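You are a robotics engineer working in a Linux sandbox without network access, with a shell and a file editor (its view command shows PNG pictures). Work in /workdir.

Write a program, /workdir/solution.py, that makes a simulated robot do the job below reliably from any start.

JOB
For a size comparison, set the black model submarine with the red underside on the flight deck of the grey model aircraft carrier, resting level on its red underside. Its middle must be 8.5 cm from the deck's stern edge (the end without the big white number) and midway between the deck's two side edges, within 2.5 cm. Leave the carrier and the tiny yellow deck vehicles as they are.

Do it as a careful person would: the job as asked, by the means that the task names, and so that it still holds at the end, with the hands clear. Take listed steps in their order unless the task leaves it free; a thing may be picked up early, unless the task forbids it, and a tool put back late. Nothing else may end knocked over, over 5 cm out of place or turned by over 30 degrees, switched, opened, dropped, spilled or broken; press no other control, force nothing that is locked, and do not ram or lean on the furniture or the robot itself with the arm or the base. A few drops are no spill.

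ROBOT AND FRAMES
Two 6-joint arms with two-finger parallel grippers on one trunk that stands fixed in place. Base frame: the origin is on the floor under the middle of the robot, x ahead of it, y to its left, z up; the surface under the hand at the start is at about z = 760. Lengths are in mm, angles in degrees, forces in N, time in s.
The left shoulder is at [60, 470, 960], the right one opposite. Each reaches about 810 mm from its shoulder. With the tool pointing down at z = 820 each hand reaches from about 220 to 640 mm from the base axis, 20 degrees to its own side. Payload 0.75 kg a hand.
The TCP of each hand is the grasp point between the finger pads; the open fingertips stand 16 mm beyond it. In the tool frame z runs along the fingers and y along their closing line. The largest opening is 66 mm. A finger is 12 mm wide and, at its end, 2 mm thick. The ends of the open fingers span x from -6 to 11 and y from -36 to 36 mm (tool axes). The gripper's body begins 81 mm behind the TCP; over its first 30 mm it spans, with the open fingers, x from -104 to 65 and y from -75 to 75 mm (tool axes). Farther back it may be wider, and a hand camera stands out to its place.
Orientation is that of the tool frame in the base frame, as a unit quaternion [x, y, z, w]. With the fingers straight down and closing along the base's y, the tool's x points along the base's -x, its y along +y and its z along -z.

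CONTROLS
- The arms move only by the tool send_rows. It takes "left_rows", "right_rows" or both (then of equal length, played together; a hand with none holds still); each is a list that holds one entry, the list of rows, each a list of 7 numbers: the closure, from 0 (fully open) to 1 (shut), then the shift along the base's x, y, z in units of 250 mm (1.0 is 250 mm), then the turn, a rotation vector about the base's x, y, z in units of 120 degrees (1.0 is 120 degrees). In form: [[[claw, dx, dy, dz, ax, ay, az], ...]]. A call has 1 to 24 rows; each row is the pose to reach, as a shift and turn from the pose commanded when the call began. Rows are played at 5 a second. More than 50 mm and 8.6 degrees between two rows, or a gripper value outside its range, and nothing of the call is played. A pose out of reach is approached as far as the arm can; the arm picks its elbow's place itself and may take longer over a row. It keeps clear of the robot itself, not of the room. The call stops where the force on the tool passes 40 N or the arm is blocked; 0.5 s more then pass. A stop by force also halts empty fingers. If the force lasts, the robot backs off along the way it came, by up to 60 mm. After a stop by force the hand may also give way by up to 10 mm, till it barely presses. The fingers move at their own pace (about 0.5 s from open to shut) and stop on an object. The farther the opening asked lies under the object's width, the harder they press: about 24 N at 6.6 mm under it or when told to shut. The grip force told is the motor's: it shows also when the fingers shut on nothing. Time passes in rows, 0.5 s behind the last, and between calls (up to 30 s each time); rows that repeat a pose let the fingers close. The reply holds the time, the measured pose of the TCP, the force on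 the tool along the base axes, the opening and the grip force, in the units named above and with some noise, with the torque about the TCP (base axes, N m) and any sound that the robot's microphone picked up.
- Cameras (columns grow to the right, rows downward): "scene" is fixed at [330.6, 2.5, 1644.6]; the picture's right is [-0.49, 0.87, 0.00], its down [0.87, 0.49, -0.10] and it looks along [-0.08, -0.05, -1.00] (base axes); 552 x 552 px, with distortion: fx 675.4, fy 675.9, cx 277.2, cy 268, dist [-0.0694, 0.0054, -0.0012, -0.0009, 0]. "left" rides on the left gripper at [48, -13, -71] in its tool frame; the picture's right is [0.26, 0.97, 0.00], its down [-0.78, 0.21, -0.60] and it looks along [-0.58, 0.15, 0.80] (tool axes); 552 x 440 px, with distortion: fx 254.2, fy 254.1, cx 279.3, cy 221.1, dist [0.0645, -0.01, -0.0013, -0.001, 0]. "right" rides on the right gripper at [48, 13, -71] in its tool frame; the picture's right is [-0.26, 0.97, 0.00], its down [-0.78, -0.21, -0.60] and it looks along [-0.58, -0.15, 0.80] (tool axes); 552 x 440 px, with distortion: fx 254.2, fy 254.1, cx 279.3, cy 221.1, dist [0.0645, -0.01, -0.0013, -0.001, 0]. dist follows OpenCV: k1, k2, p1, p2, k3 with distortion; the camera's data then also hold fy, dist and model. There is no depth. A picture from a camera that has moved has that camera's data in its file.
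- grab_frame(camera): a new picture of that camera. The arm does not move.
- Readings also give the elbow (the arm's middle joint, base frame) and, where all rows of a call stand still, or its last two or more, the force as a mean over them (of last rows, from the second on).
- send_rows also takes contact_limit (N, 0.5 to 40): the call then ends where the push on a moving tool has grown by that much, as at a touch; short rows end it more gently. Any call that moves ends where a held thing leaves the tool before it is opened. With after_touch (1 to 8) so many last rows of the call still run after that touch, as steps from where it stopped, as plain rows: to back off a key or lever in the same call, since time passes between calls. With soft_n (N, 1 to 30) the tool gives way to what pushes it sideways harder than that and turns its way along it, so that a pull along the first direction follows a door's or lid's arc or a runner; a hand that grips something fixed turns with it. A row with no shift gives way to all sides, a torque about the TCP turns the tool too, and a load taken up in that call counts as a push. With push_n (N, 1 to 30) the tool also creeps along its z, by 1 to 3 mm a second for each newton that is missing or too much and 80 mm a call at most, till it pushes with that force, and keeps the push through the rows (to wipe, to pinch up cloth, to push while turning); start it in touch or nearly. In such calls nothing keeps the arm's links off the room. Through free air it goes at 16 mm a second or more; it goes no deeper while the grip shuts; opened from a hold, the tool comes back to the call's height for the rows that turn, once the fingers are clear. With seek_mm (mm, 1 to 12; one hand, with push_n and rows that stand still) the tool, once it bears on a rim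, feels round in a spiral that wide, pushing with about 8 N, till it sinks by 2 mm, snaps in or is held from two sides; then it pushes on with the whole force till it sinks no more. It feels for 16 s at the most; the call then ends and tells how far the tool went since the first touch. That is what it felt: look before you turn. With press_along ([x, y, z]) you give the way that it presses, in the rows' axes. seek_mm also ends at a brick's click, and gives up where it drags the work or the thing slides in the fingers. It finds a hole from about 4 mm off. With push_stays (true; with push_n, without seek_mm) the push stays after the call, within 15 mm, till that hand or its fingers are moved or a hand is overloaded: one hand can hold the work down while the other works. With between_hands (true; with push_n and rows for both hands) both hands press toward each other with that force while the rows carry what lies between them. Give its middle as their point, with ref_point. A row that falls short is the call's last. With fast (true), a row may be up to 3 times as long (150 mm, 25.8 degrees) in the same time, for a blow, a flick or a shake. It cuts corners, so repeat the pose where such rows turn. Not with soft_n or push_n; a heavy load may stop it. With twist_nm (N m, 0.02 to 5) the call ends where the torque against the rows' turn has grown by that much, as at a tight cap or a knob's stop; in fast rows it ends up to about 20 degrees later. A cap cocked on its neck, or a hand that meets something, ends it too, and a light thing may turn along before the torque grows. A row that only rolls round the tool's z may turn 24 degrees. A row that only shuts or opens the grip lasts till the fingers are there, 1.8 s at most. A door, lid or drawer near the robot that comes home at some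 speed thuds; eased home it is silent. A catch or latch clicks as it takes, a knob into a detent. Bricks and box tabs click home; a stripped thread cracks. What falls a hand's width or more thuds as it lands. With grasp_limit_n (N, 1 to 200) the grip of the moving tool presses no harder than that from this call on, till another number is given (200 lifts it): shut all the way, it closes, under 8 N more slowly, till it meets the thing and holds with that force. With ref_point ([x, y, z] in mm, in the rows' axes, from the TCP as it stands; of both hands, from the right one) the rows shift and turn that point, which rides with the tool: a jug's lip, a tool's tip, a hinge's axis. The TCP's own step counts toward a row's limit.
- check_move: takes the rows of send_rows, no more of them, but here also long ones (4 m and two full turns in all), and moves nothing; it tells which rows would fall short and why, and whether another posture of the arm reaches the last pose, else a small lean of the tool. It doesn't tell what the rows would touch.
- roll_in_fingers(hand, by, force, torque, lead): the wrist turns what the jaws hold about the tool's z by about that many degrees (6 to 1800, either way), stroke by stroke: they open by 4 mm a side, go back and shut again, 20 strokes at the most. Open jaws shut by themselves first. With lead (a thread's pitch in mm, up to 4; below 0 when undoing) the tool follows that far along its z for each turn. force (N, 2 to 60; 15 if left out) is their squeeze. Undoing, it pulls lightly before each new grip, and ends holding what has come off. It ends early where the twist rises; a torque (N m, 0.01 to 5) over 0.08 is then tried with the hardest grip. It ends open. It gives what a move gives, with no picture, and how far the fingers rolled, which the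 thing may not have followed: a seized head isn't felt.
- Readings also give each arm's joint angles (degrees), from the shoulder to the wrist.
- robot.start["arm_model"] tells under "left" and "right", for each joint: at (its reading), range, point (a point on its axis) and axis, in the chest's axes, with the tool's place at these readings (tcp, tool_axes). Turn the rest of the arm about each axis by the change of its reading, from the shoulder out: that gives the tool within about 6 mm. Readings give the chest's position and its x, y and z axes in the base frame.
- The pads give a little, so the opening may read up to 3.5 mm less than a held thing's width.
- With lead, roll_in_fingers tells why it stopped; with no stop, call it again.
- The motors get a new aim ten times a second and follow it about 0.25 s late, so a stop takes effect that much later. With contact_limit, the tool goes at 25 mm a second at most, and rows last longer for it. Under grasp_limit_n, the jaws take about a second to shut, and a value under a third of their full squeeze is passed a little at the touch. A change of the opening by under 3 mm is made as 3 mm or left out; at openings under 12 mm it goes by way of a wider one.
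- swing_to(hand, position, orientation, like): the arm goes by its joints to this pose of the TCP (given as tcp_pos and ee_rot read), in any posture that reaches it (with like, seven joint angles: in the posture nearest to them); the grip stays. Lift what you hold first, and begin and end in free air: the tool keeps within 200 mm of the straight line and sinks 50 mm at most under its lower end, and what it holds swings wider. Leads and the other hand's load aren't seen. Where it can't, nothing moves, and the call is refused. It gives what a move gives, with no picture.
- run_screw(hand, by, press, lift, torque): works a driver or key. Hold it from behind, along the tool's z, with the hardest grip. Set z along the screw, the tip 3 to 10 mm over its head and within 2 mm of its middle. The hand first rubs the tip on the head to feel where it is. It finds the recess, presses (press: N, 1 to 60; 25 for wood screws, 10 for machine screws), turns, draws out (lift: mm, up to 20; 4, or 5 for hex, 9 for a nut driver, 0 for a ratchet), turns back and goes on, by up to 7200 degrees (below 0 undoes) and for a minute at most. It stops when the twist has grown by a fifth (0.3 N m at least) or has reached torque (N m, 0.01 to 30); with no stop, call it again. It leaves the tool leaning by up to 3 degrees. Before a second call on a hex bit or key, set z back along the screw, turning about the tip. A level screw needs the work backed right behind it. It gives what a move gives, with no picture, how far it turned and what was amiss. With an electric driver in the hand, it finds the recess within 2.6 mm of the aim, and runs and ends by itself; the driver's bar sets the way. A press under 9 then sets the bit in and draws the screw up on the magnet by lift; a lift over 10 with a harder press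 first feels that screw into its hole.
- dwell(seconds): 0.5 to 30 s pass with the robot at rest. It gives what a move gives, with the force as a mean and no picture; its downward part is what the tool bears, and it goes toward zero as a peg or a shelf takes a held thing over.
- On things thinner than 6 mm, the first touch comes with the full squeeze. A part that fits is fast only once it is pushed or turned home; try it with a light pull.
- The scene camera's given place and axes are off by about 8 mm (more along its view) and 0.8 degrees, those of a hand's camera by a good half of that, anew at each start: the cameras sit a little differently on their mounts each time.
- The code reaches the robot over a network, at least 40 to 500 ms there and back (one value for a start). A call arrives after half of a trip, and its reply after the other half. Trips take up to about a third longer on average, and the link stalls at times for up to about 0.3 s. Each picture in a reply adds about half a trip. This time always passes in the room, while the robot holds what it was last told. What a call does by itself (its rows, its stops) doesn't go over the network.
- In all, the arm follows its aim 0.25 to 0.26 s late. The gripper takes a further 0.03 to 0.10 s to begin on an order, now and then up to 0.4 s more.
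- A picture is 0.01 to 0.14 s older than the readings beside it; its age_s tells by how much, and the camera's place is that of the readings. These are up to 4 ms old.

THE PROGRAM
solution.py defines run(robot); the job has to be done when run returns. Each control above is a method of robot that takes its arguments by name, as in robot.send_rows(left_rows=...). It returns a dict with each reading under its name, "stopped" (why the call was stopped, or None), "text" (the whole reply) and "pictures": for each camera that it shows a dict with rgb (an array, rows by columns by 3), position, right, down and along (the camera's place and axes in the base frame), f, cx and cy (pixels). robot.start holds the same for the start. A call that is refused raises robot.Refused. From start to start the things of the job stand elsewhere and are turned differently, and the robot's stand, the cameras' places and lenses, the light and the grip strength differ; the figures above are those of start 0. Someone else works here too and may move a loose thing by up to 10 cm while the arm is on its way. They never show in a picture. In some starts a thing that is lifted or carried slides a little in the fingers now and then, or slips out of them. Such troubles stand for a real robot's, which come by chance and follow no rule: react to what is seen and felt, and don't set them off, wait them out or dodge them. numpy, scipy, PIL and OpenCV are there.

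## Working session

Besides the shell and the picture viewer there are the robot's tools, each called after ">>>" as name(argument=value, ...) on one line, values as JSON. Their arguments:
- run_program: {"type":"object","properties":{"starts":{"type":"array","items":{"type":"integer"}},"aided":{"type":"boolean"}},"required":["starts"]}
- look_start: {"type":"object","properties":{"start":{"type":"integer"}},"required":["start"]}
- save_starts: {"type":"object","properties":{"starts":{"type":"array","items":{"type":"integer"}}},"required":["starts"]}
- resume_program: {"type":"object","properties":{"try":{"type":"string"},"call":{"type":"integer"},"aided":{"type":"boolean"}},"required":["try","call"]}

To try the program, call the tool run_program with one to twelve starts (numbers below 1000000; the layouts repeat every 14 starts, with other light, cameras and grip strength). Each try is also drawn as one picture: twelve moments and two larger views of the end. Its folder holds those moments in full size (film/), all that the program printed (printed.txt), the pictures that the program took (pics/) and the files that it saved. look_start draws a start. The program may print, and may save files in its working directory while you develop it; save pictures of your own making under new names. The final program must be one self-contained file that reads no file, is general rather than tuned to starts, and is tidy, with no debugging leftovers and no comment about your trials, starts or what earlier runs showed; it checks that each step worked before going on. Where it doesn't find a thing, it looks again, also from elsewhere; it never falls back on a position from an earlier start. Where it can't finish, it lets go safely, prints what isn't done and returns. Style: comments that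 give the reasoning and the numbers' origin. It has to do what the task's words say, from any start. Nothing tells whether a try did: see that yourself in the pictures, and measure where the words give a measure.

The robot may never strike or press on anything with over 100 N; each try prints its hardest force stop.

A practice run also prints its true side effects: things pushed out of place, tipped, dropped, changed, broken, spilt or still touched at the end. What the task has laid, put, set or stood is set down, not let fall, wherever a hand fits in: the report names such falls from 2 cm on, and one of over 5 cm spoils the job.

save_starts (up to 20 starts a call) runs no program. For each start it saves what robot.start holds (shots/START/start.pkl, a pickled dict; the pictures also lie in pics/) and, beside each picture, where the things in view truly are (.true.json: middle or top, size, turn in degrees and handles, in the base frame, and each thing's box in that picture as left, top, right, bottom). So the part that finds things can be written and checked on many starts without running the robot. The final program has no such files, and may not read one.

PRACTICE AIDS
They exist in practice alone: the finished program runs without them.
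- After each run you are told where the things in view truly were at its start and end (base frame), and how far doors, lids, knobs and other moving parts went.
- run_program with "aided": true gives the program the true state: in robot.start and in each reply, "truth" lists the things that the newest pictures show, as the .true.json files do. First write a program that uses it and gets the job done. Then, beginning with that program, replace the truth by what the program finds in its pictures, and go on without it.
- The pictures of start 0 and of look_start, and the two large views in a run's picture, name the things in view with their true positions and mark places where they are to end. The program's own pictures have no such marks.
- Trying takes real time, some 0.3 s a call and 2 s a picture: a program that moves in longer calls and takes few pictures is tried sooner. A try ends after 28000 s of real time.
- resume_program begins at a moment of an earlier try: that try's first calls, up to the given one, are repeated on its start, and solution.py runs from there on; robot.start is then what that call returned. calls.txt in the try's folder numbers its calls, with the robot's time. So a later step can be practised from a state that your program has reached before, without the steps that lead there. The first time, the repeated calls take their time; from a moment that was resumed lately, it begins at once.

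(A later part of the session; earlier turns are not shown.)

>>> run_program(starts=[2100,2101,2102,2103,2104,2105,2106,2107,2108,2109,2110,2111])

```text
start 2100: the program ran to its end; ended at 154 s after 79 calls; force stops 0; side effects: none; picture: runs/026_start2100/film.png
truly, at the start (base frame, mm): model submarine middle [299.0, -15.0, 777.0], turned 90.0 degrees; aft flight deck top [462.0, -15.0, 842.0], turned 90.0 degrees; tiny crash crane middle [477.0, -188.0, 852.0], turned 90.0 degrees; tiny tow tractor middle [461.0, -238.0, 847.0], turned 90.0 degrees; model aircraft carrier middle [464.0, -204.0, 856.0], turned 90.0 degrees; tiny tow tractor middle [478.0, -244.0, 847.0], turned 90.0 degrees; sprue stub middle [480.0, -252.0, 844.0], turned 90.0 degrees; tiny fire truck middle [474.0, -272.0, 849.0], turned 90.0 degrees; sprue stub middle [472.0, -282.0, 848.0], turned 90.0 degrees; wooden display base middle [449.0, -219.0, 775.0], turned 90.0 degrees; ship nameplate middle [534.0, -207.0, 786.0], turned 90.0 degrees; tiny wide-winged bomber middle [552.0, -220.0, 788.0], turned 90.0 degrees; dark runner with a middle pin middle [563.0, -195.0, 765.0], turned 90.0 degrees; aircraft sprue middle [576.0, -256.0, 778.0], turned 90.0 degrees; tiny folded-wing radar plane middle [595.0, -203.0, 772.0], turned 90.0 degrees; sanding stick middle [569.0, -252.0, 761.0], turned 90.0 degrees
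truly, at the end (base frame, mm): model submarine middle [463.0, -13.0, 859.0], turned 90.0 degrees; aft flight deck top [462.0, -15.0, 842.0], turned 90.0 degrees; turntable platter middle [410.0, -715.0, 810.0], turned to -0.0 degrees (shut 0.0, open 360.0); display turntable middle [434.0, -715.0, 775.0], turned 90.0 degrees; turntable switch middle [513.0, -725.0, 795.0], slid to 0.0 (shut 0.0, open 10.0); sprue stub middle [472.0, -282.0, 848.0], turned 90.0 degrees; tiny fire truck middle [474.0, -272.0, 849.0], turned 90.0 degrees; sprue stub middle [480.0, -252.0, 844.0], turned 90.0 degrees; tiny tow tractor middle [461.0, -238.0, 847.0], turned 90.0 degrees; tiny tow tractor middle [478.0, -244.0, 847.0], turned 90.0 degrees
truly, parts that move: booklet cover turns from 0 (shut) to 180 (open) degrees: -0 at the start, -0 to -0 on the way, -0 at the end; turntable platter turns from 0 (shut) to 360 (open) degrees: -0 at the start, -0 to -0 on the way, -0 at the end; turntable switch slides from 0 (shut) to 10 (open) mm: 0 at the start, 0 to 0 on the way, 0 at the end
Done: the submarine rests on the aft flight deck.

start 2101: the program ran to its end; ended at 364 s after 195 calls; force stops 0; side effects: none; picture: runs/026_start2101/film.png
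truly, at the start (base frame, mm): model submarine middle [343.0, 159.0, 777.0], turned 135.0 degrees; aft flight deck top [373.0, 351.0, 842.0], turned 135.0 degrees; model aircraft carrier middle [508.0, 219.0, 856.0], turned 135.0 degrees; tiny tow tractor middle [530.0, 193.0, 847.0], turned 135.0 degrees; tiny crash crane middle [506.0, 239.0, 852.0], turned 135.0 degrees; tiny tow tractor middle [546.0, 200.0, 847.0], turned 135.0 degrees; tiny fire truck middle [563.0, 178.0, 849.0], turned 135.0 degrees; sprue stub middle [553.0, 196.0, 844.0], turned 135.0 degrees; wooden display base middle [508.0, 199.0, 775.0], turned 135.0 degrees; sprue stub middle [568.0, 170.0, 848.0], turned 135.0 degrees; plain light sprue rod middle [397.0, 481.0, 764.0], turned 135.0 degrees; light runner with three pins middle [415.0, 479.0, 765.0], turned 135.0 degrees; thick dark runner with an end pin middle [429.0, 447.0, 765.0], turned 135.0 degrees; dark T-shaped runner middle [449.0, 441.0, 765.0], turned 135.0 degrees; long light runner with a short branch middle [440.0, 468.0, 765.0], turned 135.0 degrees; short dark pinned offcut middle [451.0, 416.0, 764.0], turned 135.0 degrees
truly, at the end (base frame, mm): model submarine middle [370.0, 354.0, 859.0], turned 135.0 degrees; aft flight deck top [373.0, 351.0, 842.0], turned 135.0 degrees; plain light sprue rod middle [397.0, 481.0, 764.0], turned 135.0 degrees; light runner with three pins middle [415.0, 479.0, 765.0], turned 135.0 degrees; booklet cover middle [436.0, 534.0, 763.0], turned to -0.0 degrees (shut 0.0, open 180.0); instruction booklet middle [436.0, 534.0, 761.0], turned 134.0 degrees; stubby thick light offcut middle [440.0, 493.0, 765.0], turned 135.0 degrees; thin dark sprue rod middle [437.0, 487.0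, 764.0], turned 138.0 degrees; dial middle [156.0, 735.0, 808.0], turned to 0.0 degrees (shut 0.0, open 355.0); long light runner with a short branch middle [440.0, 468.0, 765.0], turned 135.0 degrees; thick dark runner with an end pin middle [429.0, 447.0, 765.0], turned 135.0 degrees; long light runner with a long branch middle [452.0, 471.0, 765.0], turned 135.0 degrees; thin dark sprue rod middle [455.0, 476.0, 764.0], turned 135.0 degrees; very thin light sprue rod middle [445.0, 454.0, 764.0], turned 135.0 degrees; short light pinned offcut middle [460.0, 459.0, 764.0], turned 135.0 degrees; dark T-shaped runner middle [449.0, 441.0, 765.0], turned 135.0 degrees
truly, parts that move: booklet cover turns from 0 (shut) to 180 (open) degrees: -0 at the start, -0 to -0 on the way, -0 at the end; dial turns from 0 (shut) to 355 (open) degrees: 0 at the start, 0 to 0 on the way, 0 at the end
Not yet done: the submarine lies 3 mm off, rolled by 6 degrees.
Done: the submarine rests on the aft flight deck.

start 2102: the program ran to its end; ended at 203 s after 86 calls; force stops 0; side effects: none; picture: runs/026_start2102/film.png
truly, at the start (base frame, mm): model submarine middle [391.0, -162.0, 777.0], turned 90.0 degrees; aft flight deck top [562.0, -15.0, 842.0], turned 90.0 degrees; sprue stub middle [572.0, -282.0, 848.0], turned 90.0 degrees; tiny tow tractor middle [561.0, -238.0, 847.0], turned 90.0 degrees; tiny fire truck middle [574.0, -272.0, 849.0], turned 90.0 degrees; tiny tow tractor middle [578.0, -244.0, 847.0], turned 90.0 degrees; sprue stub middle [580.0, -252.0, 844.0], turned 90.0 degrees; tiny crash crane middle [577.0, -188.0, 852.0], turned 90.0 degrees; model aircraft carrier middle [564.0, -204.0, 856.0], turned 90.0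 degrees; wooden display base middle [549.0, -219.0, 775.0], turned 90.0 degrees; history plaque middle [624.0, -361.0, 786.0], turned 90.0 degrees; tiny mid-size delta jet middle [655.0, -309.0, 786.0], turned 90.0 degrees; ship nameplate middle [634.0, -207.0, 786.0], turned 90.0 degrees; tiny swept-wing attack jet middle [655.0, -278.0, 786.0], turned 89.0 degrees; tiny wide-winged bomber middle [652.0, -220.0, 788.0], turned 90.0 degrees; aircraft sprue middle [676.0, -256.0, 778.0], turned 90.0 degrees
truly, at the end (base frame, mm): model submarine middle [563.0, -12.0, 859.0], turned 110.0 degrees; aft flight deck top [562.0, -15.0, 842.0], turned 90.0 degrees; turntable platter middle [510.0, -715.0, 810.0], turned to -0.0 degrees (shut 0.0, open 360.0); display turntable middle [534.0, -715.0, 775.0], turned 90.0 degrees
truly, parts that move: turntable platter turns from 0 (shut) to 360 (open) degrees: -0 at the start, -0 to -0 on the way, -0 at the end; dial turns from 0 (shut) to 355 (open) degrees: 0 at the start, 0 to 0 on the way, 0 at the end; booklet cover turns from 0 (shut) to 180 (open) degrees: -0 at the start, -0 to -0 on the way, -0 at the end
Done: the submarine rests on the aft flight deck.

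start 2103: the program ran to its end; ended at 176 s after 78 calls; force stops 0; side effects: none; picture: runs/026_start2103/film.png
truly, at the start (base frame, mm): model submarine middle [346.0, 49.0, 777.0], turned 90.0 degrees; aft flight deck top [512.0, 35.0, 842.0], turned 90.0 degrees; tiny tow tractor middle [511.0, -188.0, 847.0], turned 90.0 degrees; model aircraft carrier middle [514.0, -154.0, 856.0], turned 90.0 degrees; tiny crash crane middle [527.0, -138.0, 852.0], turned 90.0 degrees; tiny tow tractor middle [528.0, -194.0, 847.0], turned 90.0 degrees; tiny fire truck middle [524.0, -222.0, 849.0], turned 90.0 degrees; sprue stub middle [530.0, -202.0, 844.0], turned 90.0 degrees; sprue stub middle [522.0, -232.0, 848.0], turned 90.0 degrees; wooden display base middle [499.0, -169.0, 775.0], turned 90.0 degrees; ship nameplate middle [584.0, -157.0, 786.0], turned 90.0 degrees; tiny wide-winged bomber middle [602.0, -170.0, 788.0], turned 90.0 degrees; tiny swept-wing attack jet middle [605.0, -228.0, 786.0], turned 89.0 degrees; dark runner with a middle pin middle [613.0, -145.0, 765.0], turned 90.0 degrees; tiny mid-size delta jet middle [605.0, -259.0, 786.0], turned 90.0 degrees; history plaque middle [574.0, -311.0, 786.0], turned 90.0 degrees
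truly, at the end (base frame, mm): model submarine middle [513.0, 38.0, 859.0], turned 90.0 degrees; aft flight deck top [512.0, 35.0, 842.0], turned 90.0 degrees; turntable platter middle [460.0, -665.0, 810.0], turned to -0.0 degrees (shut 0.0, open 360.0); display turntable middle [484.0, -665.0, 775.0], turned 90.0 degrees; turntable switch middle [563.0, -675.0, 795.0], slid to 0.0 (shut 0.0, open 10.0); mixer cup middle [425.0, -895.0, 821.0], turned to -0.0 degrees (shut 0.0, open 360.0)
truly, parts that move: turntable platter turns from 0 (shut) to 360 (open) degrees: -0 at the start, -0 to -0 on the way, -0 at the end; dial turns from 0 (shut) to 355 (open) degrees: 0 at the start, 0 to 0 on the way, 0 at the end; booklet cover turns from 0 (shut) to 180 (open) degrees: -0 at the start, -0 to -0 on the way, -0 at the end; turntable switch slides from 0 (shut) to 10 (open) mm: 0 at the start, 0 to 0 on the way, 0 at the end; mixer cup turns from 0 (shut) to 360 (open) degrees: -0 at the start, -0 to -0 on the way, -0 at the end
Done: the submarine rests on the aft flight deck.

start 2104: the program ran to its end; ended at 255 s after 122 calls; force stops 0; side effects: none; picture: runs/026_start2104/film.png
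truly, at the start (base frame, mm): model submarine middle [300.0, 157.0, 777.0], turned 135.0 degrees; aft flight deck top [373.0, 351.0, 842.0], turned 135.0 degrees; plain light sprue rod middle [397.0, 481.0, 764.0], turned 135.0 degrees; light runner with three pins middle [415.0, 479.0, 765.0], turned 135.0 degrees; thick dark runner with an end pin middle [429.0, 447.0, 765.0], turned 135.0 degrees; thin dark sprue rod middle [437.0, 487.0, 764.0], turned 138.0 degrees; long light runner with a short branch middle [440.0, 468.0, 765.0], turned 135.0 degrees; stubby thick light offcut middle [440.0, 493.0, 765.0], turned 135.0 degrees; very thin light sprue rod middle [445.0, 454.0, 764.0], turned 135.0 degrees; dark T-shaped runner middle [449.0, 441.0, 765.0], turned 135.0 degrees; long light runner with a long branch middle [452.0, 471.0, 765.0], turned 135.0 degrees; booklet cover middle [436.0, 534.0, 763.0], turned to -0.0 degrees (shut 0.0, open 180.0); thin dark sprue rod middle [455.0, 476.0, 764.0], turned 135.0 degrees; instruction booklet middle [436.0, 534.0, 761.0], turned 134.0 degrees; short light pinned offcut middle [460.0, 459.0, 764.0], turned 135.0 degrees; short dark pinned offcut middle [451.0, 416.0, 764.0], turned 135.0 degrees
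truly, at the end (base frame, mm): model submarine middle [372.0, 356.0, 859.0], turned 135.0 degrees; aft flight deck top [373.0, 351.0, 842.0], turned 135.0 degrees; plain light sprue rod middle [397.0, 481.0, 764.0], turned 135.0 degrees; light runner with three pins middle [415.0, 479.0, 765.0], turned 135.0 degrees; booklet cover middle [436.0, 534.0, 763.0], turned to -0.0 degrees (shut 0.0, open 180.0); instruction booklet middle [436.0, 534.0, 761.0], turned 134.0 degrees; stubby thick light offcut middle [440.0, 493.0, 765.0], turned 135.0 degrees; thin dark sprue rod middle [437.0, 487.0, 764.0], turned 138.0 degrees; long light runner with a short branch middle [440.0, 468.0, 765.0], turned 135.0 degrees; thick dark runner with an end pin middle [429.0, 447.0, 765.0], turned 135.0 degrees; dial middle [156.0, 735.0, 808.0], turned to 0.0 degrees (shut 0.0, open 355.0); long light runner with a long branch middle [452.0, 471.0, 765.0], turned 135.0 degrees; thin dark sprue rod middle [455.0, 476.0, 764.0], turned 135.0 degrees; very thin light sprue rod middle [445.0, 454.0, 764.0], turned 135.0 degrees; dark T-shaped runner middle [449.0, 441.0, 765.0], turned 135.0 degrees; short light pinned offcut middle [460.0, 459.0, 764.0], turned 135.0 degrees
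truly, parts that move: booklet cover turns from 0 (shut) to 180 (open) degrees: -0 at the start, -0 to -0 on the way, -0 at the end; dial turns from 0 (shut) to 355 (open) degrees: 0 at the start, 0 to 0 on the way, 0 at the end
Done: the submarine rests on the aft flight deck.

start 2105: the program ran to its end; ended at 179 s after 95 calls; force stops 0; side effects: none; picture: runs/026_start2105/film.png
truly, at the start (base frame, mm): model submarine middle [387.0, -15.0, 777.0], turned 90.0 degrees; aft flight deck top [562.0, -15.0, 842.0], turned 90.0 degrees; tiny tow tractor middle [561.0, -238.0, 847.0], turned 90.0 degrees; model aircraft carrier middle [564.0, -204.0, 856.0], turned 90.0 degrees; tiny crash crane middle [577.0, -188.0, 852.0], turned 90.0 degrees; tiny tow tractor middle [578.0, -244.0, 847.0], turned 90.0 degrees; tiny fire truck middle [574.0, -272.0, 849.0], turned 90.0 degrees; sprue stub middle [580.0, -252.0, 844.0], turned 90.0 degrees; sprue stub middle [572.0, -282.0, 848.0], turned 90.0 degrees; wooden display base middle [549.0, -219.0, 775.0], turned 90.0 degrees; ship nameplate middle [634.0, -207.0, 786.0], turned 90.0 degrees; tiny wide-winged bomber middle [652.0, -220.0, 788.0], turned 90.0 degrees; tiny swept-wing attack jet middle [655.0, -278.0, 786.0], turned 89.0 degrees; dark runner with a middle pin middle [663.0, -195.0, 765.0], turned 90.0 degrees; tiny mid-size delta jet middle [655.0, -309.0, 786.0], turned 90.0 degrees; history plaque middle [624.0, -361.0, 786.0], turned 90.0 degrees
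truly, at the end (base frame, mm): model submarine middle [566.0, -14.0, 859.0], turned 110.0 degrees; aft flight deck top [562.0, -15.0, 842.0], turned 90.0 degrees; turntable platter middle [510.0, -715.0, 810.0], turned to -0.0 degrees (shut 0.0, open 360.0); display turntable middle [534.0, -715.0, 775.0], turned 90.0 degrees
truly, parts that move: dial turns from 0 (shut) to 355 (open) degrees: 0 at the start, 0 to 0 on the way, 0 at the end; booklet cover turns from 0 (shut) to 180 (open) degrees: -0 at the start, -0 to -0 on the way, -0 at the end; turntable platter turns from 0 (shut) to 360 (open) degrees: -0 at the start, -0 to -0 on the way, -0 at the end
Done: the submarine rests on the aft flight deck.

start 2106: the program ran to its end; ended at 178 s after 85 calls; force stops 0; side effects: none; picture: runs/026_start2106/film.png
truly, at the start (base frame, mm): model submarine middle [371.0, -109.0, 777.0], turned 90.0 degrees; aft flight deck top [512.0, -15.0, 842.0], turned 90.0 degrees; tiny tow tractor middle [511.0, -238.0, 847.0], turned 90.0 degrees; tiny crash crane middle [527.0, -188.0, 852.0], turned 90.0 degrees; model aircraft carrier middle [514.0, -204.0, 856.0], turned 90.0 degrees; tiny tow tractor middle [528.0, -244.0, 847.0], turned 90.0 degrees; tiny fire truck middle [524.0, -272.0, 849.0], turned 90.0 degrees; sprue stub middle [530.0, -252.0, 844.0], turned 90.0 degrees; sprue stub middle [522.0, -282.0, 848.0], turned 90.0 degrees; wooden display base middle [499.0, -219.0, 775.0], turned 90.0 degrees; plain light sprue rod middle [621.0, 59.0, 764.0], turned 90.0 degrees; thick dark runner with an end pin middle [619.0, 12.0, 765.0], turned 90.0 degrees; short dark pinned offcut middle [613.0, -25.0, 764.0], turned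 90.0 degrees; light runner with three pins middle [632.0, 45.0, 765.0], turned 90.0 degrees; dark T-shaped runner middle [629.0, -5.0, 765.0], turned 90.0 degrees; very thin light sprue rod middle [636.0, 6.0, 764.0], turned 90.0 degrees
truly, at the end (base frame, mm): model submarine middle [515.0, -15.0, 859.0], turned 100.0 degrees; aft flight deck top [512.0, -15.0, 842.0], turned 90.0 degrees; turntable platter middle [460.0, -715.0, 810.0], turned to -0.0 degrees (shut 0.0, open 360.0); display turntable middle [484.0, -715.0, 775.0], turned 90.0 degrees; sprue stub middle [522.0, -282.0, 848.0], turned 90.0 degrees; turntable switch middle [563.0, -725.0, 795.0], slid to 0.0 (shut 0.0, open 10.0); tiny fire truck middle [524.0, -272.0, 849.0], turned 90.0 degrees
truly, parts that move: dial turns from 0 (shut) to 355 (open) degrees: 0 at the start, 0 to 0 on the way, 0 at the end; turntable platter turns from 0 (shut) to 360 (open) degrees: -0 at the start, -0 to -0 on the way, -0 at the end; booklet cover turns from 0 (shut) to 180 (open) degrees: -0 at the start, -0 to -0 on the way, -0 at the end; turntable switch slides from 0 (shut) to 10 (open) mm: 0 at the start, 0 to 0 on the way, 0 at the end
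Done: the submarine rests on the aft flight deck.

start 2107: the program ran to its end; ended at 183 s after 95 calls; force stops 0; side effects: none; picture: runs/026_start2107/film.png
truly, at the start (base frame, mm): model submarine middle [338.0, -88.0, 777.0], turned 90.0 degrees; aft flight deck top [512.0, 35.0, 842.0], turned 90.0 degrees; tiny tow tractor middle [511.0, -188.0, 847.0], turned 90.0 degrees; tiny fire truck middle [524.0, -222.0, 849.0], turned 90.0 degrees; sprue stub middle [522.0, -231.0, 848.0], turned 90.0 degrees; tiny tow tractor middle [528.0, -194.0, 847.0], turned 90.0 degrees; sprue stub middle [530.0, -202.0, 844.0], turned 90.0 degrees; tiny crash crane middle [527.0, -138.0, 852.0], turned 90.0 degrees; model aircraft carrier middle [514.0, -154.0, 856.0], turned 90.0 degrees; wooden display base middle [500.0, -169.0, 775.0], turned 90.0 degrees; history plaque middle [574.0, -311.0, 786.0], turned 90.0 degrees; ship nameplate middle [584.0, -156.0, 786.0], turned 90.0 degrees; plain light sprue rod middle [621.0, 110.0, 764.0], turned 90.0 degrees; thick dark runner with an end pin middle [619.0, 63.0, 765.0], turned 90.0 degrees; short dark pinned offcut middle [613.0, 25.0, 764.0], turned 90.0 degrees; light runner with three pins middle [632.0, 95.0, 765.0], turned 90.0 degrees
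truly, at the end (base frame, mm): model submarine middle [517.0, 35.0, 859.0], turned 90.0 degrees; aft flight deck top [512.0, 35.0, 842.0], turned 90.0 degrees; turntable platter middle [460.0, -665.0, 810.0], turned to -0.0 degrees (shut 0.0, open 360.0); display turntable middle [484.0, -665.0, 775.0], turned 90.0 degrees; turntable switch middle [563.0, -675.0, 795.0], slid to 0.0 (shut 0.0, open 10.0); mixer cup middle [425.0, -895.0, 821.0], turned to -0.0 degrees (shut 0.0, open 360.0)
truly, parts that move: turntable platter turns from 0 (shut) to 360 (open) degrees: -0 at the start, -0 to -0 on the way, -0 at the end; turntable switch slides from 0 (shut) to 10 (open) mm: 0 at the start, 0 to 0 on the way, 0 at the end; booklet cover turns from 0 (shut) to 180 (open) degrees: -0 at the start, -0 to -0 on the way, -0 at the end; mixer cup turns from 0 (shut) to 360 (open) degrees: -0 at the start, -0 to -0 on the way, -0 at the end
Done: the submarine rests on the aft flight deck.

start 2108: the program ran to its end; ended at 141 s after 76 calls; force stops 0; side effects: none; picture: runs/026_start2108/film.png
truly, at the start (base frame, mm): model submarine middle [304.0, 178.0, 777.0], turned 135.0 degrees; aft flight deck top [337.0, 387.0, 842.0], turned 135.0 degrees; tiny tow tractor middle [494.0, 228.0, 847.0], turned 135.0 degrees; model aircraft carrier middle [473.0, 255.0, 856.0], turned 135.0 degrees; tiny fire truck middle [528.0, 214.0, 849.0], turned 135.0 degrees; sprue stub middle [533.0, 206.0, 848.0], turned 135.0 degrees; tiny tow tractor middle [510.0, 236.0, 847.0], turned 135.0 degrees; tiny crash crane middle [470.0, 274.0, 852.0], turned 135.0 degrees; wooden display base middle [473.0, 234.0, 775.0], turned 135.0 degrees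; plain light sprue rod middle [362.0, 516.0, 764.0], turned 135.0 degrees; thick dark runner with an end pin middle [394.0, 482.0, 765.0], turned 135.0 degrees; light runner with three pins middle [380.0, 514.0, 765.0], turned 135.0 degrees; dark T-shaped runner middle [414.0, 477.0, 765.0], turned 135.0 degrees; long light runner with a short branch middle [404.0, 504.0, 765.0], turned 135.0 degrees; thin dark sprue rod middle [401.0, 523.0, 764.0], turned 138.0 degrees; long light runner with a long branch middle [417.0, 507.0, 765.0], turned 135.0 degrees
truly, at the end (base frame, mm): model submarine middle [338.0, 391.0, 859.0], turned 135.0 degrees; aft flight deck top [337.0, 387.0, 842.0], turned 135.0 degrees; plain light sprue rod middle [362.0, 516.0, 764.0], turned 135.0 degrees; light runner with three pins middle [380.0, 514.0, 765.0], turned 135.0 degrees; booklet cover middle [401.0, 570.0, 763.0], turned to -0.0 degrees (shut 0.0, open 180.0); stubby thick light offcut middle [405.0, 529.0, 765.0], turned 135.0 degrees; thin dark sprue rod middle [401.0, 523.0, 764.0], turned 138.0 degrees; instruction booklet middle [401.0, 570.0, 761.0], turned 134.0 degrees; long light runner with a short branch middle [404.0, 504.0, 765.0], turned 135.0 degrees; thick dark runner with an end pin middle [394.0, 482.0, 765.0], turned 135.0 degrees; long light runner with a long branch middle [417.0, 507.0, 765.0], turned 135.0 degrees; thin dark sprue rod middle [420.0, 511.0, 764.0], turned 135.0 degrees; very thin light sprue rod middle [410.0, 489.0, 764.0], turned 135.0 degrees; dark T-shaped runner middle [414.0, 477.0, 765.0], turned 135.0 degrees; short light pinned offcut middle [424.0, 494.0, 764.0], turned 135.0 degrees; short dark pinned offcut middle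 [416.0, 451.0, 764.0], turned 135.0 degrees
truly, parts that move: booklet cover turns from 0 (shut) to 180 (open) degrees: -0 at the start, -0 to -0 on the way, -0 at the end
Done: the submarine rests on the aft flight deck.

start 2109: the program ran to its end; ended at 156 s after 83 calls; force stops 0; side effects: none; picture: runs/026_start2109/film.png
truly, at the start (base frame, mm): model submarine middle [302.0, -21.0, 777.0], turned 90.0 degrees; aft flight deck top [462.0, -15.0, 842.0], turned 90.0 degrees; tiny crash crane middle [477.0, -188.0, 852.0], turned 90.0 degrees; model aircraft carrier middle [464.0, -204.0, 856.0], turned 90.0 degrees; tiny tow tractor middle [461.0, -238.0, 847.0], turned 90.0 degrees; tiny tow tractor middle [478.0, -244.0, 847.0], turned 90.0 degrees; tiny fire truck middle [474.0, -272.0, 849.0], turned 90.0 degrees; sprue stub middle [472.0, -282.0, 848.0], turned 90.0 degrees; wooden display base middle [449.0, -219.0, 775.0], turned 90.0 degrees; plain light sprue rod middle [571.0, 59.0, 764.0], turned 90.0 degrees; light runner with three pins middle [582.0, 45.0, 765.0], turned 90.0 degrees; thick dark runner with an end pin middle [569.0, 12.0, 765.0], turned 90.0 degrees; dark T-shaped runner middle [579.0, -5.0, 765.0], turned 90.0 degrees; aircraft sprue middle [576.0, -256.0, 778.0], turned 90.0 degrees; long light runner with a short branch middle [592.0, 20.0, 765.0], turned 90.0 degrees; tiny folded-wing radar plane middle [595.0, -203.0, 772.0], turned 90.0 degrees
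truly, at the end (base frame, mm): model submarine middle [465.0, -19.0, 859.0], turned 90.0 degrees; aft flight deck top [462.0, -15.0, 842.0], turned 90.0 degrees; turntable platter middle [410.0, -715.0, 810.0], turned to -0.0 degrees (shut 0.0, open 360.0); display turntable middle [434.0, -715.0, 775.0], turned 90.0 degrees; turntable switch middle [513.0, -725.0, 795.0], slid to 0.0 (shut 0.0, open 10.0); sprue stub middle [472.0, -282.0, 848.0], turned 90.0 degrees; tiny fire truck middle [474.0, -272.0, 849.0], turned 90.0 degrees; dial middle [580.0, 410.0, 808.0], turned to 0.0 degrees (shut 0.0, open 355.0); history plaque middle [524.0, -361.0, 786.0], turned 90.0 degrees; tiny tow tractor middle [461.0, -238.0, 847.0], turned 90.0 degrees; masking tape middle [600.0, 550.0, 772.0], turned 90.0 degrees; tiny tow tractor middle [478.0, -244.0, 847.0], turned 90.0 degrees; kitchen timer middle [580.0, 410.0, 777.0], turned 90.0 degrees
truly, parts that move: dial turns from 0 (shut) to 355 (open) degrees: 0 at the start, 0 to 0 on the way, 0 at the end; turntable platter turns from 0 (shut) to 360 (open) degrees: -0 at the start, -0 to -0 on the way, -0 at the end; turntable switch slides from 0 (shut) to 10 (open) mm: 0 at the start, 0 to 0 on the way, 0 at the end; booklet cover turns from 0 (shut) to 180 (open) degrees: -0 at the start, -0 to -0 on the way, -0 at the end
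Done: the submarine rests on the aft flight deck.

start 2110: the program ran to its end; ended at 174 s after 80 calls; force stops 0; side effects: none; picture: runs/026_start2110/film.png
truly, at the start (base frame, mm): model submarine middle [300.0, -76.0, 777.0], turned 90.0 degrees; aft flight deck top [462.0, 85.0, 842.0], turned 90.0 degrees; sprue stub middle [472.0, -181.0, 848.0], turned 90.0 degrees; tiny fire truck middle [474.0, -172.0, 849.0], turned 90.0 degrees; tiny tow tractor middle [461.0, -138.0, 847.0], turned 90.0 degrees; tiny tow tractor middle [478.0, -144.0, 847.0], turned 90.0 degrees; sprue stub middle [480.0, -152.0, 844.0], turned 90.0 degrees; tiny crash crane middle [477.0, -88.0, 852.0], turned 90.0 degrees; model aircraft carrier middle [464.0, -104.0, 856.0], turned 90.0 degrees; wooden display base middle [450.0, -119.0, 775.0], turned 90.0 degrees; history plaque middle [524.0, -261.0, 786.0], turned 90.0 degrees; aircraft sprue middle [576.0, -156.0, 778.0], turned 90.0 degrees; sanding stick middle [569.0, -152.0, 761.0], turned 90.0 degrees; tiny wide delta jet middle [601.0, -210.0, 768.0], turned 90.0 degrees; tiny short-winged fighter middle [602.0, -173.0, 768.0], turned 90.0 degrees; tiny folded-wing radar plane middle [595.0, -103.0, 772.0], turned 90.0 degrees
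truly, at the end (base frame, mm): model submarine middle [466.0, 90.0, 859.0], turned 90.0 degrees; aft flight deck top [462.0, 85.0, 842.0], turned 90.0 degrees; turntable platter middle [410.0, -615.0, 810.0], turned to -0.0 degrees (shut 0.0, open 360.0); display turntable middle [434.0, -615.0, 775.0], turned 90.0 degrees; turntable switch middle [513.0, -625.0, 795.0], slid to 0.0 (shut 0.0, open 10.0); mixer cup middle [375.0, -845.0, 821.0], turned to -0.0 degrees (shut 0.0, open 360.0); dial middle [580.0, 510.0, 808.0], turned to 0.0 degrees (shut 0.0, open 355.0); kitchen timer middle [580.0, 510.0, 777.0], turned 90.0 degrees; brush pot middle [550.0, -740.0, 807.0], turned 90.0 degrees; paint mixer middle [400.0, -850.0, 786.0], turned 90.0 degrees; masking tape middle [600.0, 650.0, 772.0], turned 90.0 degrees
truly, parts that move: turntable platter turns from 0 (shut) to 360 (open) degrees: -0 at the start, -0 to -0 on the way, -0 at the end; turntable switch slides from 0 (shut) to 10 (open) mm: 0 at the start, 0 to 0 on the way, 0 at the end; dial turns from 0 (shut) to 355 (open) degrees: 0 at the start, 0 to 0 on the way, 0 at the end; booklet cover turns from 0 (shut) to 180 (open) degrees: -0 at the start, -0 to -0 on the way, -0 at the end; mixer cup turns from 0 (shut) to 360 (open) degrees: -0 at the start, -0 to -0 on the way, -0 at the end
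Done: the submarine rests on the aft flight deck.

start 2111: the program ran to its end; ended at 162 s after 83 calls; force stops 0; side effects: none; picture: runs/026_start2111/film.png
truly, at the start (base frame, mm): model submarine middle [336.0, -32.0, 777.0], turned 90.0 degrees; aft flight deck top [512.0, 35.0, 842.0], turned 90.0 degrees; tiny tow tractor middle [511.0, -188.0, 847.0], turned 90.0 degrees; tiny crash crane middle [527.0, -138.0, 852.0], turned 90.0 degrees; model aircraft carrier middle [514.0, -154.0, 856.0], turned 90.0 degrees; tiny tow tractor middle [528.0, -194.0, 847.0], turned 90.0 degrees; tiny fire truck middle [524.0, -222.0, 849.0], turned 90.0 degrees; sprue stub middle [522.0, -232.0, 848.0], turned 90.0 degrees; wooden display base middle [499.0, -169.0, 775.0], turned 90.0 degrees; ship nameplate middle [584.0, -157.0, 786.0], turned 90.0 degrees; sprue stub middle [619.0, -82.0, 767.0], turned 90.0 degrees; aircraft sprue middle [626.0, -206.0, 778.0], turned 90.0 degrees; tiny folded-wing radar plane middle [645.0, -153.0, 772.0], turned 90.0 degrees; short dark pinned offcut middle [613.0, 25.0, 764.0], turned 90.0 degrees; tiny narrow delta jet middle [653.0, -186.0, 769.0], turned 90.0 degrees; tiny wide delta jet middle [650.0, -260.0, 768.0], turned 90.0 degrees
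truly, at the end (base frame, mm): model submarine middle [519.0, 33.0, 859.0], turned 90.0 degrees; aft flight deck top [512.0, 35.0, 842.0], turned 90.0 degrees; turntable platter middle [460.0, -665.0, 810.0], turned to -0.0 degrees (shut 0.0, open 360.0); display turntable middle [484.0, -665.0, 775.0], turned 90.0 degrees; turntable switch middle [563.0, -675.0, 795.0], slid to 0.0 (shut 0.0, open 10.0); mixer cup middle [425.0, -895.0, 821.0], turned to -0.0 degrees (shut 0.0, open 360.0)
truly, parts that move: turntable platter turns from 0 (shut) to 360 (open) degrees: -0 at the start, -0 to -0 on the way, -0 at the end; booklet cover turns from 0 (shut) to 180 (open) degrees: -0 at the start, -0 to -0 on the way, -0 at the end; turntable switch slides from 0 (shut) to 10 (open) mm: 0 at the start, 0 to 0 on the way, 0 at the end; mixer cup turns from 0 (shut) to 360 (open) degrees: -0 at the start, -0 to -0 on the way, -0 at the end
Done: the submarine rests on the aft flight deck.
```

View /workdir/runs/026_start2101/film.png

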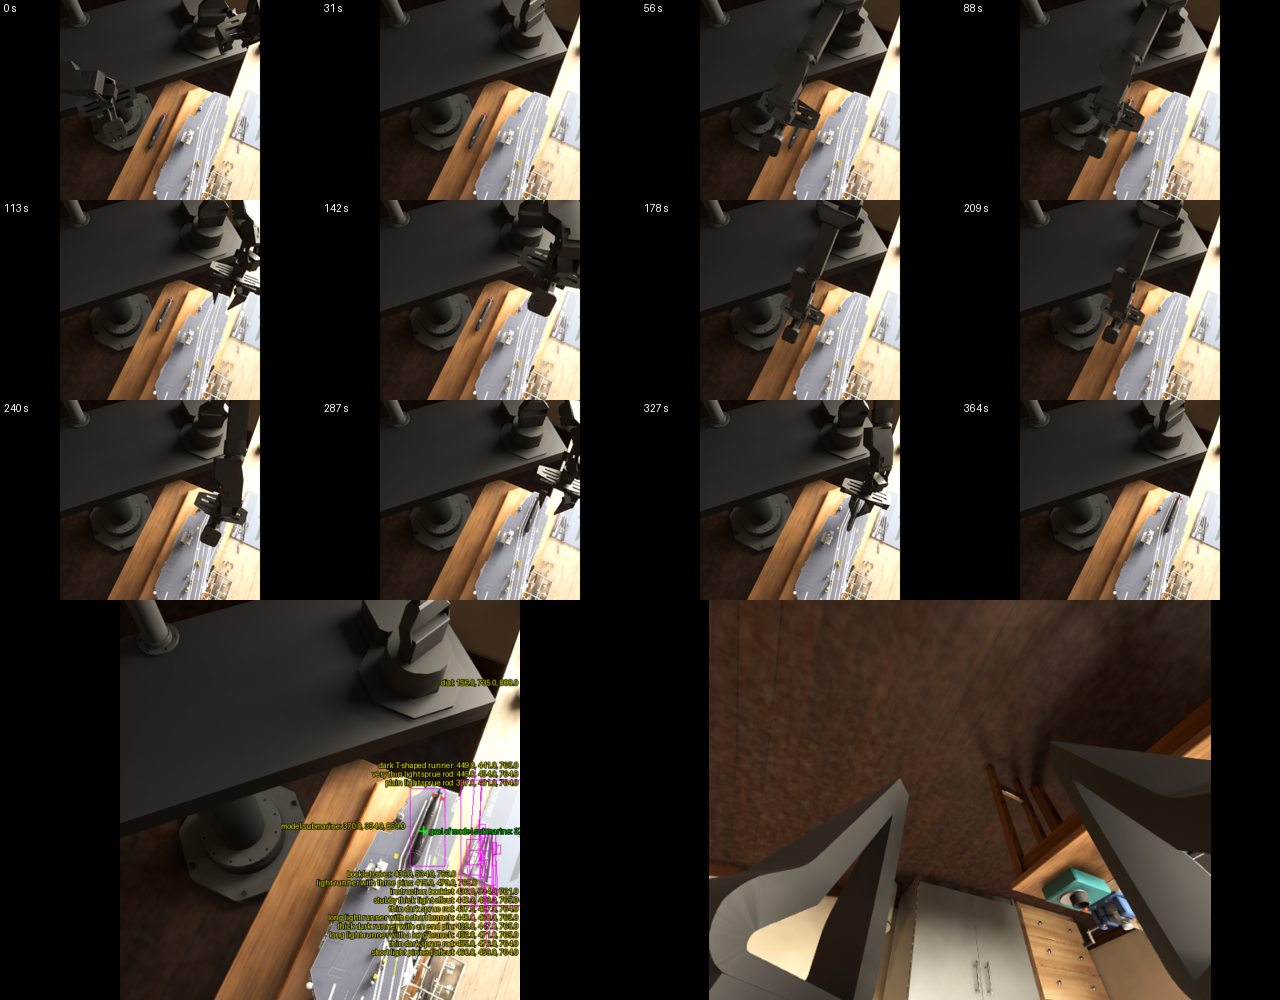

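```bash
cd /workdir; ls runs/026_start2101 runs/026_start2101/pics | head -30; ls runs/026_start2101/pics | tail -8; cat runs/026_start2101/printed.txt
```

```text
runs/026_start2101:
calls.txt
film
film.png
pics
printed.txt
solution.py

runs/026_start2101/pics:
000_left.json
000_left.png
000_right.json
000_right.png
000_scene.json
000_scene.png
005_scene.json
005_scene.png
011_left.json
011_left.png
014_left.json
014_left.png
018_left.json
018_left.png
025_left.json
025_left.png
028_left.json
028_left.png
032_left.json
032_left.png
036_left.json
204_scene.json
204_scene.png
207_left.json
207_left.png
210_left.json
210_left.png
220_left.json
220_left.png
Not yet done: the submarine lies 3 mm off, rolled by 6 degrees.
Done: the submarine rests on the aft flight deck.
```

```bash
cd /workdir; cat > dev/last.py <<'EOF'
import sys,glob,cv2,numpy as np
ims=[]
for d in sorted(glob.glob(sys.argv[1])):
    f=sorted(p for p in glob.glob(d+'/pics/*.png') if 'scene' not in p)[-1]
    im=cv2.imread(f)[20:340,130:430].copy();cv2.putText(im,d.split('start')[1],(5,20),0,0.7,(0,255,0),2);ims.append(im)
while len(ims)%4: ims.append(ims[0]*0)
cv2.imwrite('dev/t.png',np.vstack([np.hstack(ims[i:i+4]) for i in range(0,len(ims),4)]))
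EOF
python3 dev/last.py 'runs/026_*'
```

```text
(no output)
```

View /workdir/dev/t.png

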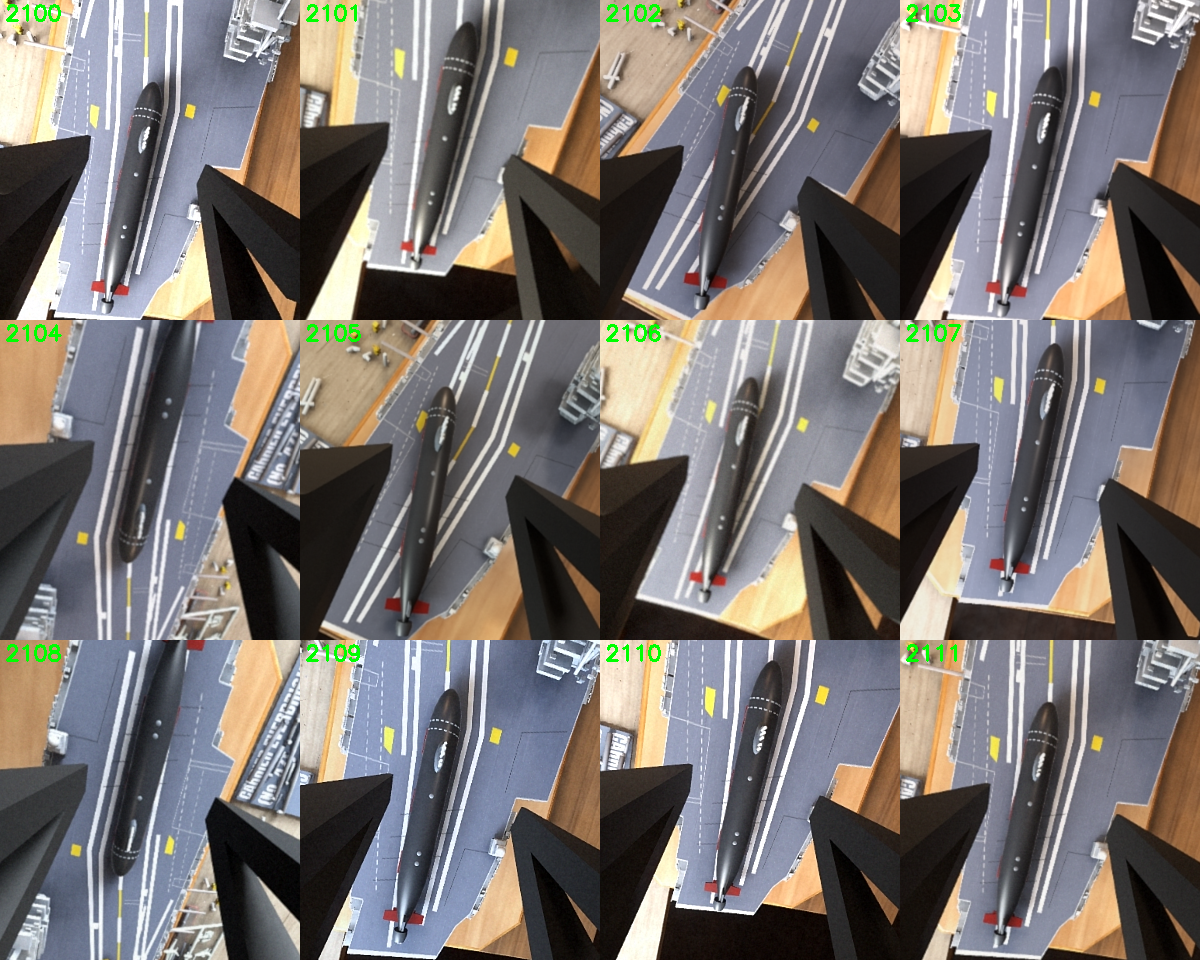

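```bash
cd /workdir; python3 - <<'EOF'
import re
s=open('solution.py').read()
t=re.sub(r'\n{4,}','\n\n\n',s)
t=re.sub(r'\n\n\n(    (def |@|#))',r'\n\n\1',t)
open('solution.py','w').write(t)
EOF
diff dev/bak18/solution.py solution.py; grep -c " $" solution.py; python3 -B -c "import solution"; md5sum solution.py; cp solution.py dev/bak18/solution_final.py
```

```text
826d825
< 
0
df6b1123dc06437c395aecf8e0ca7a61  solution.py
```

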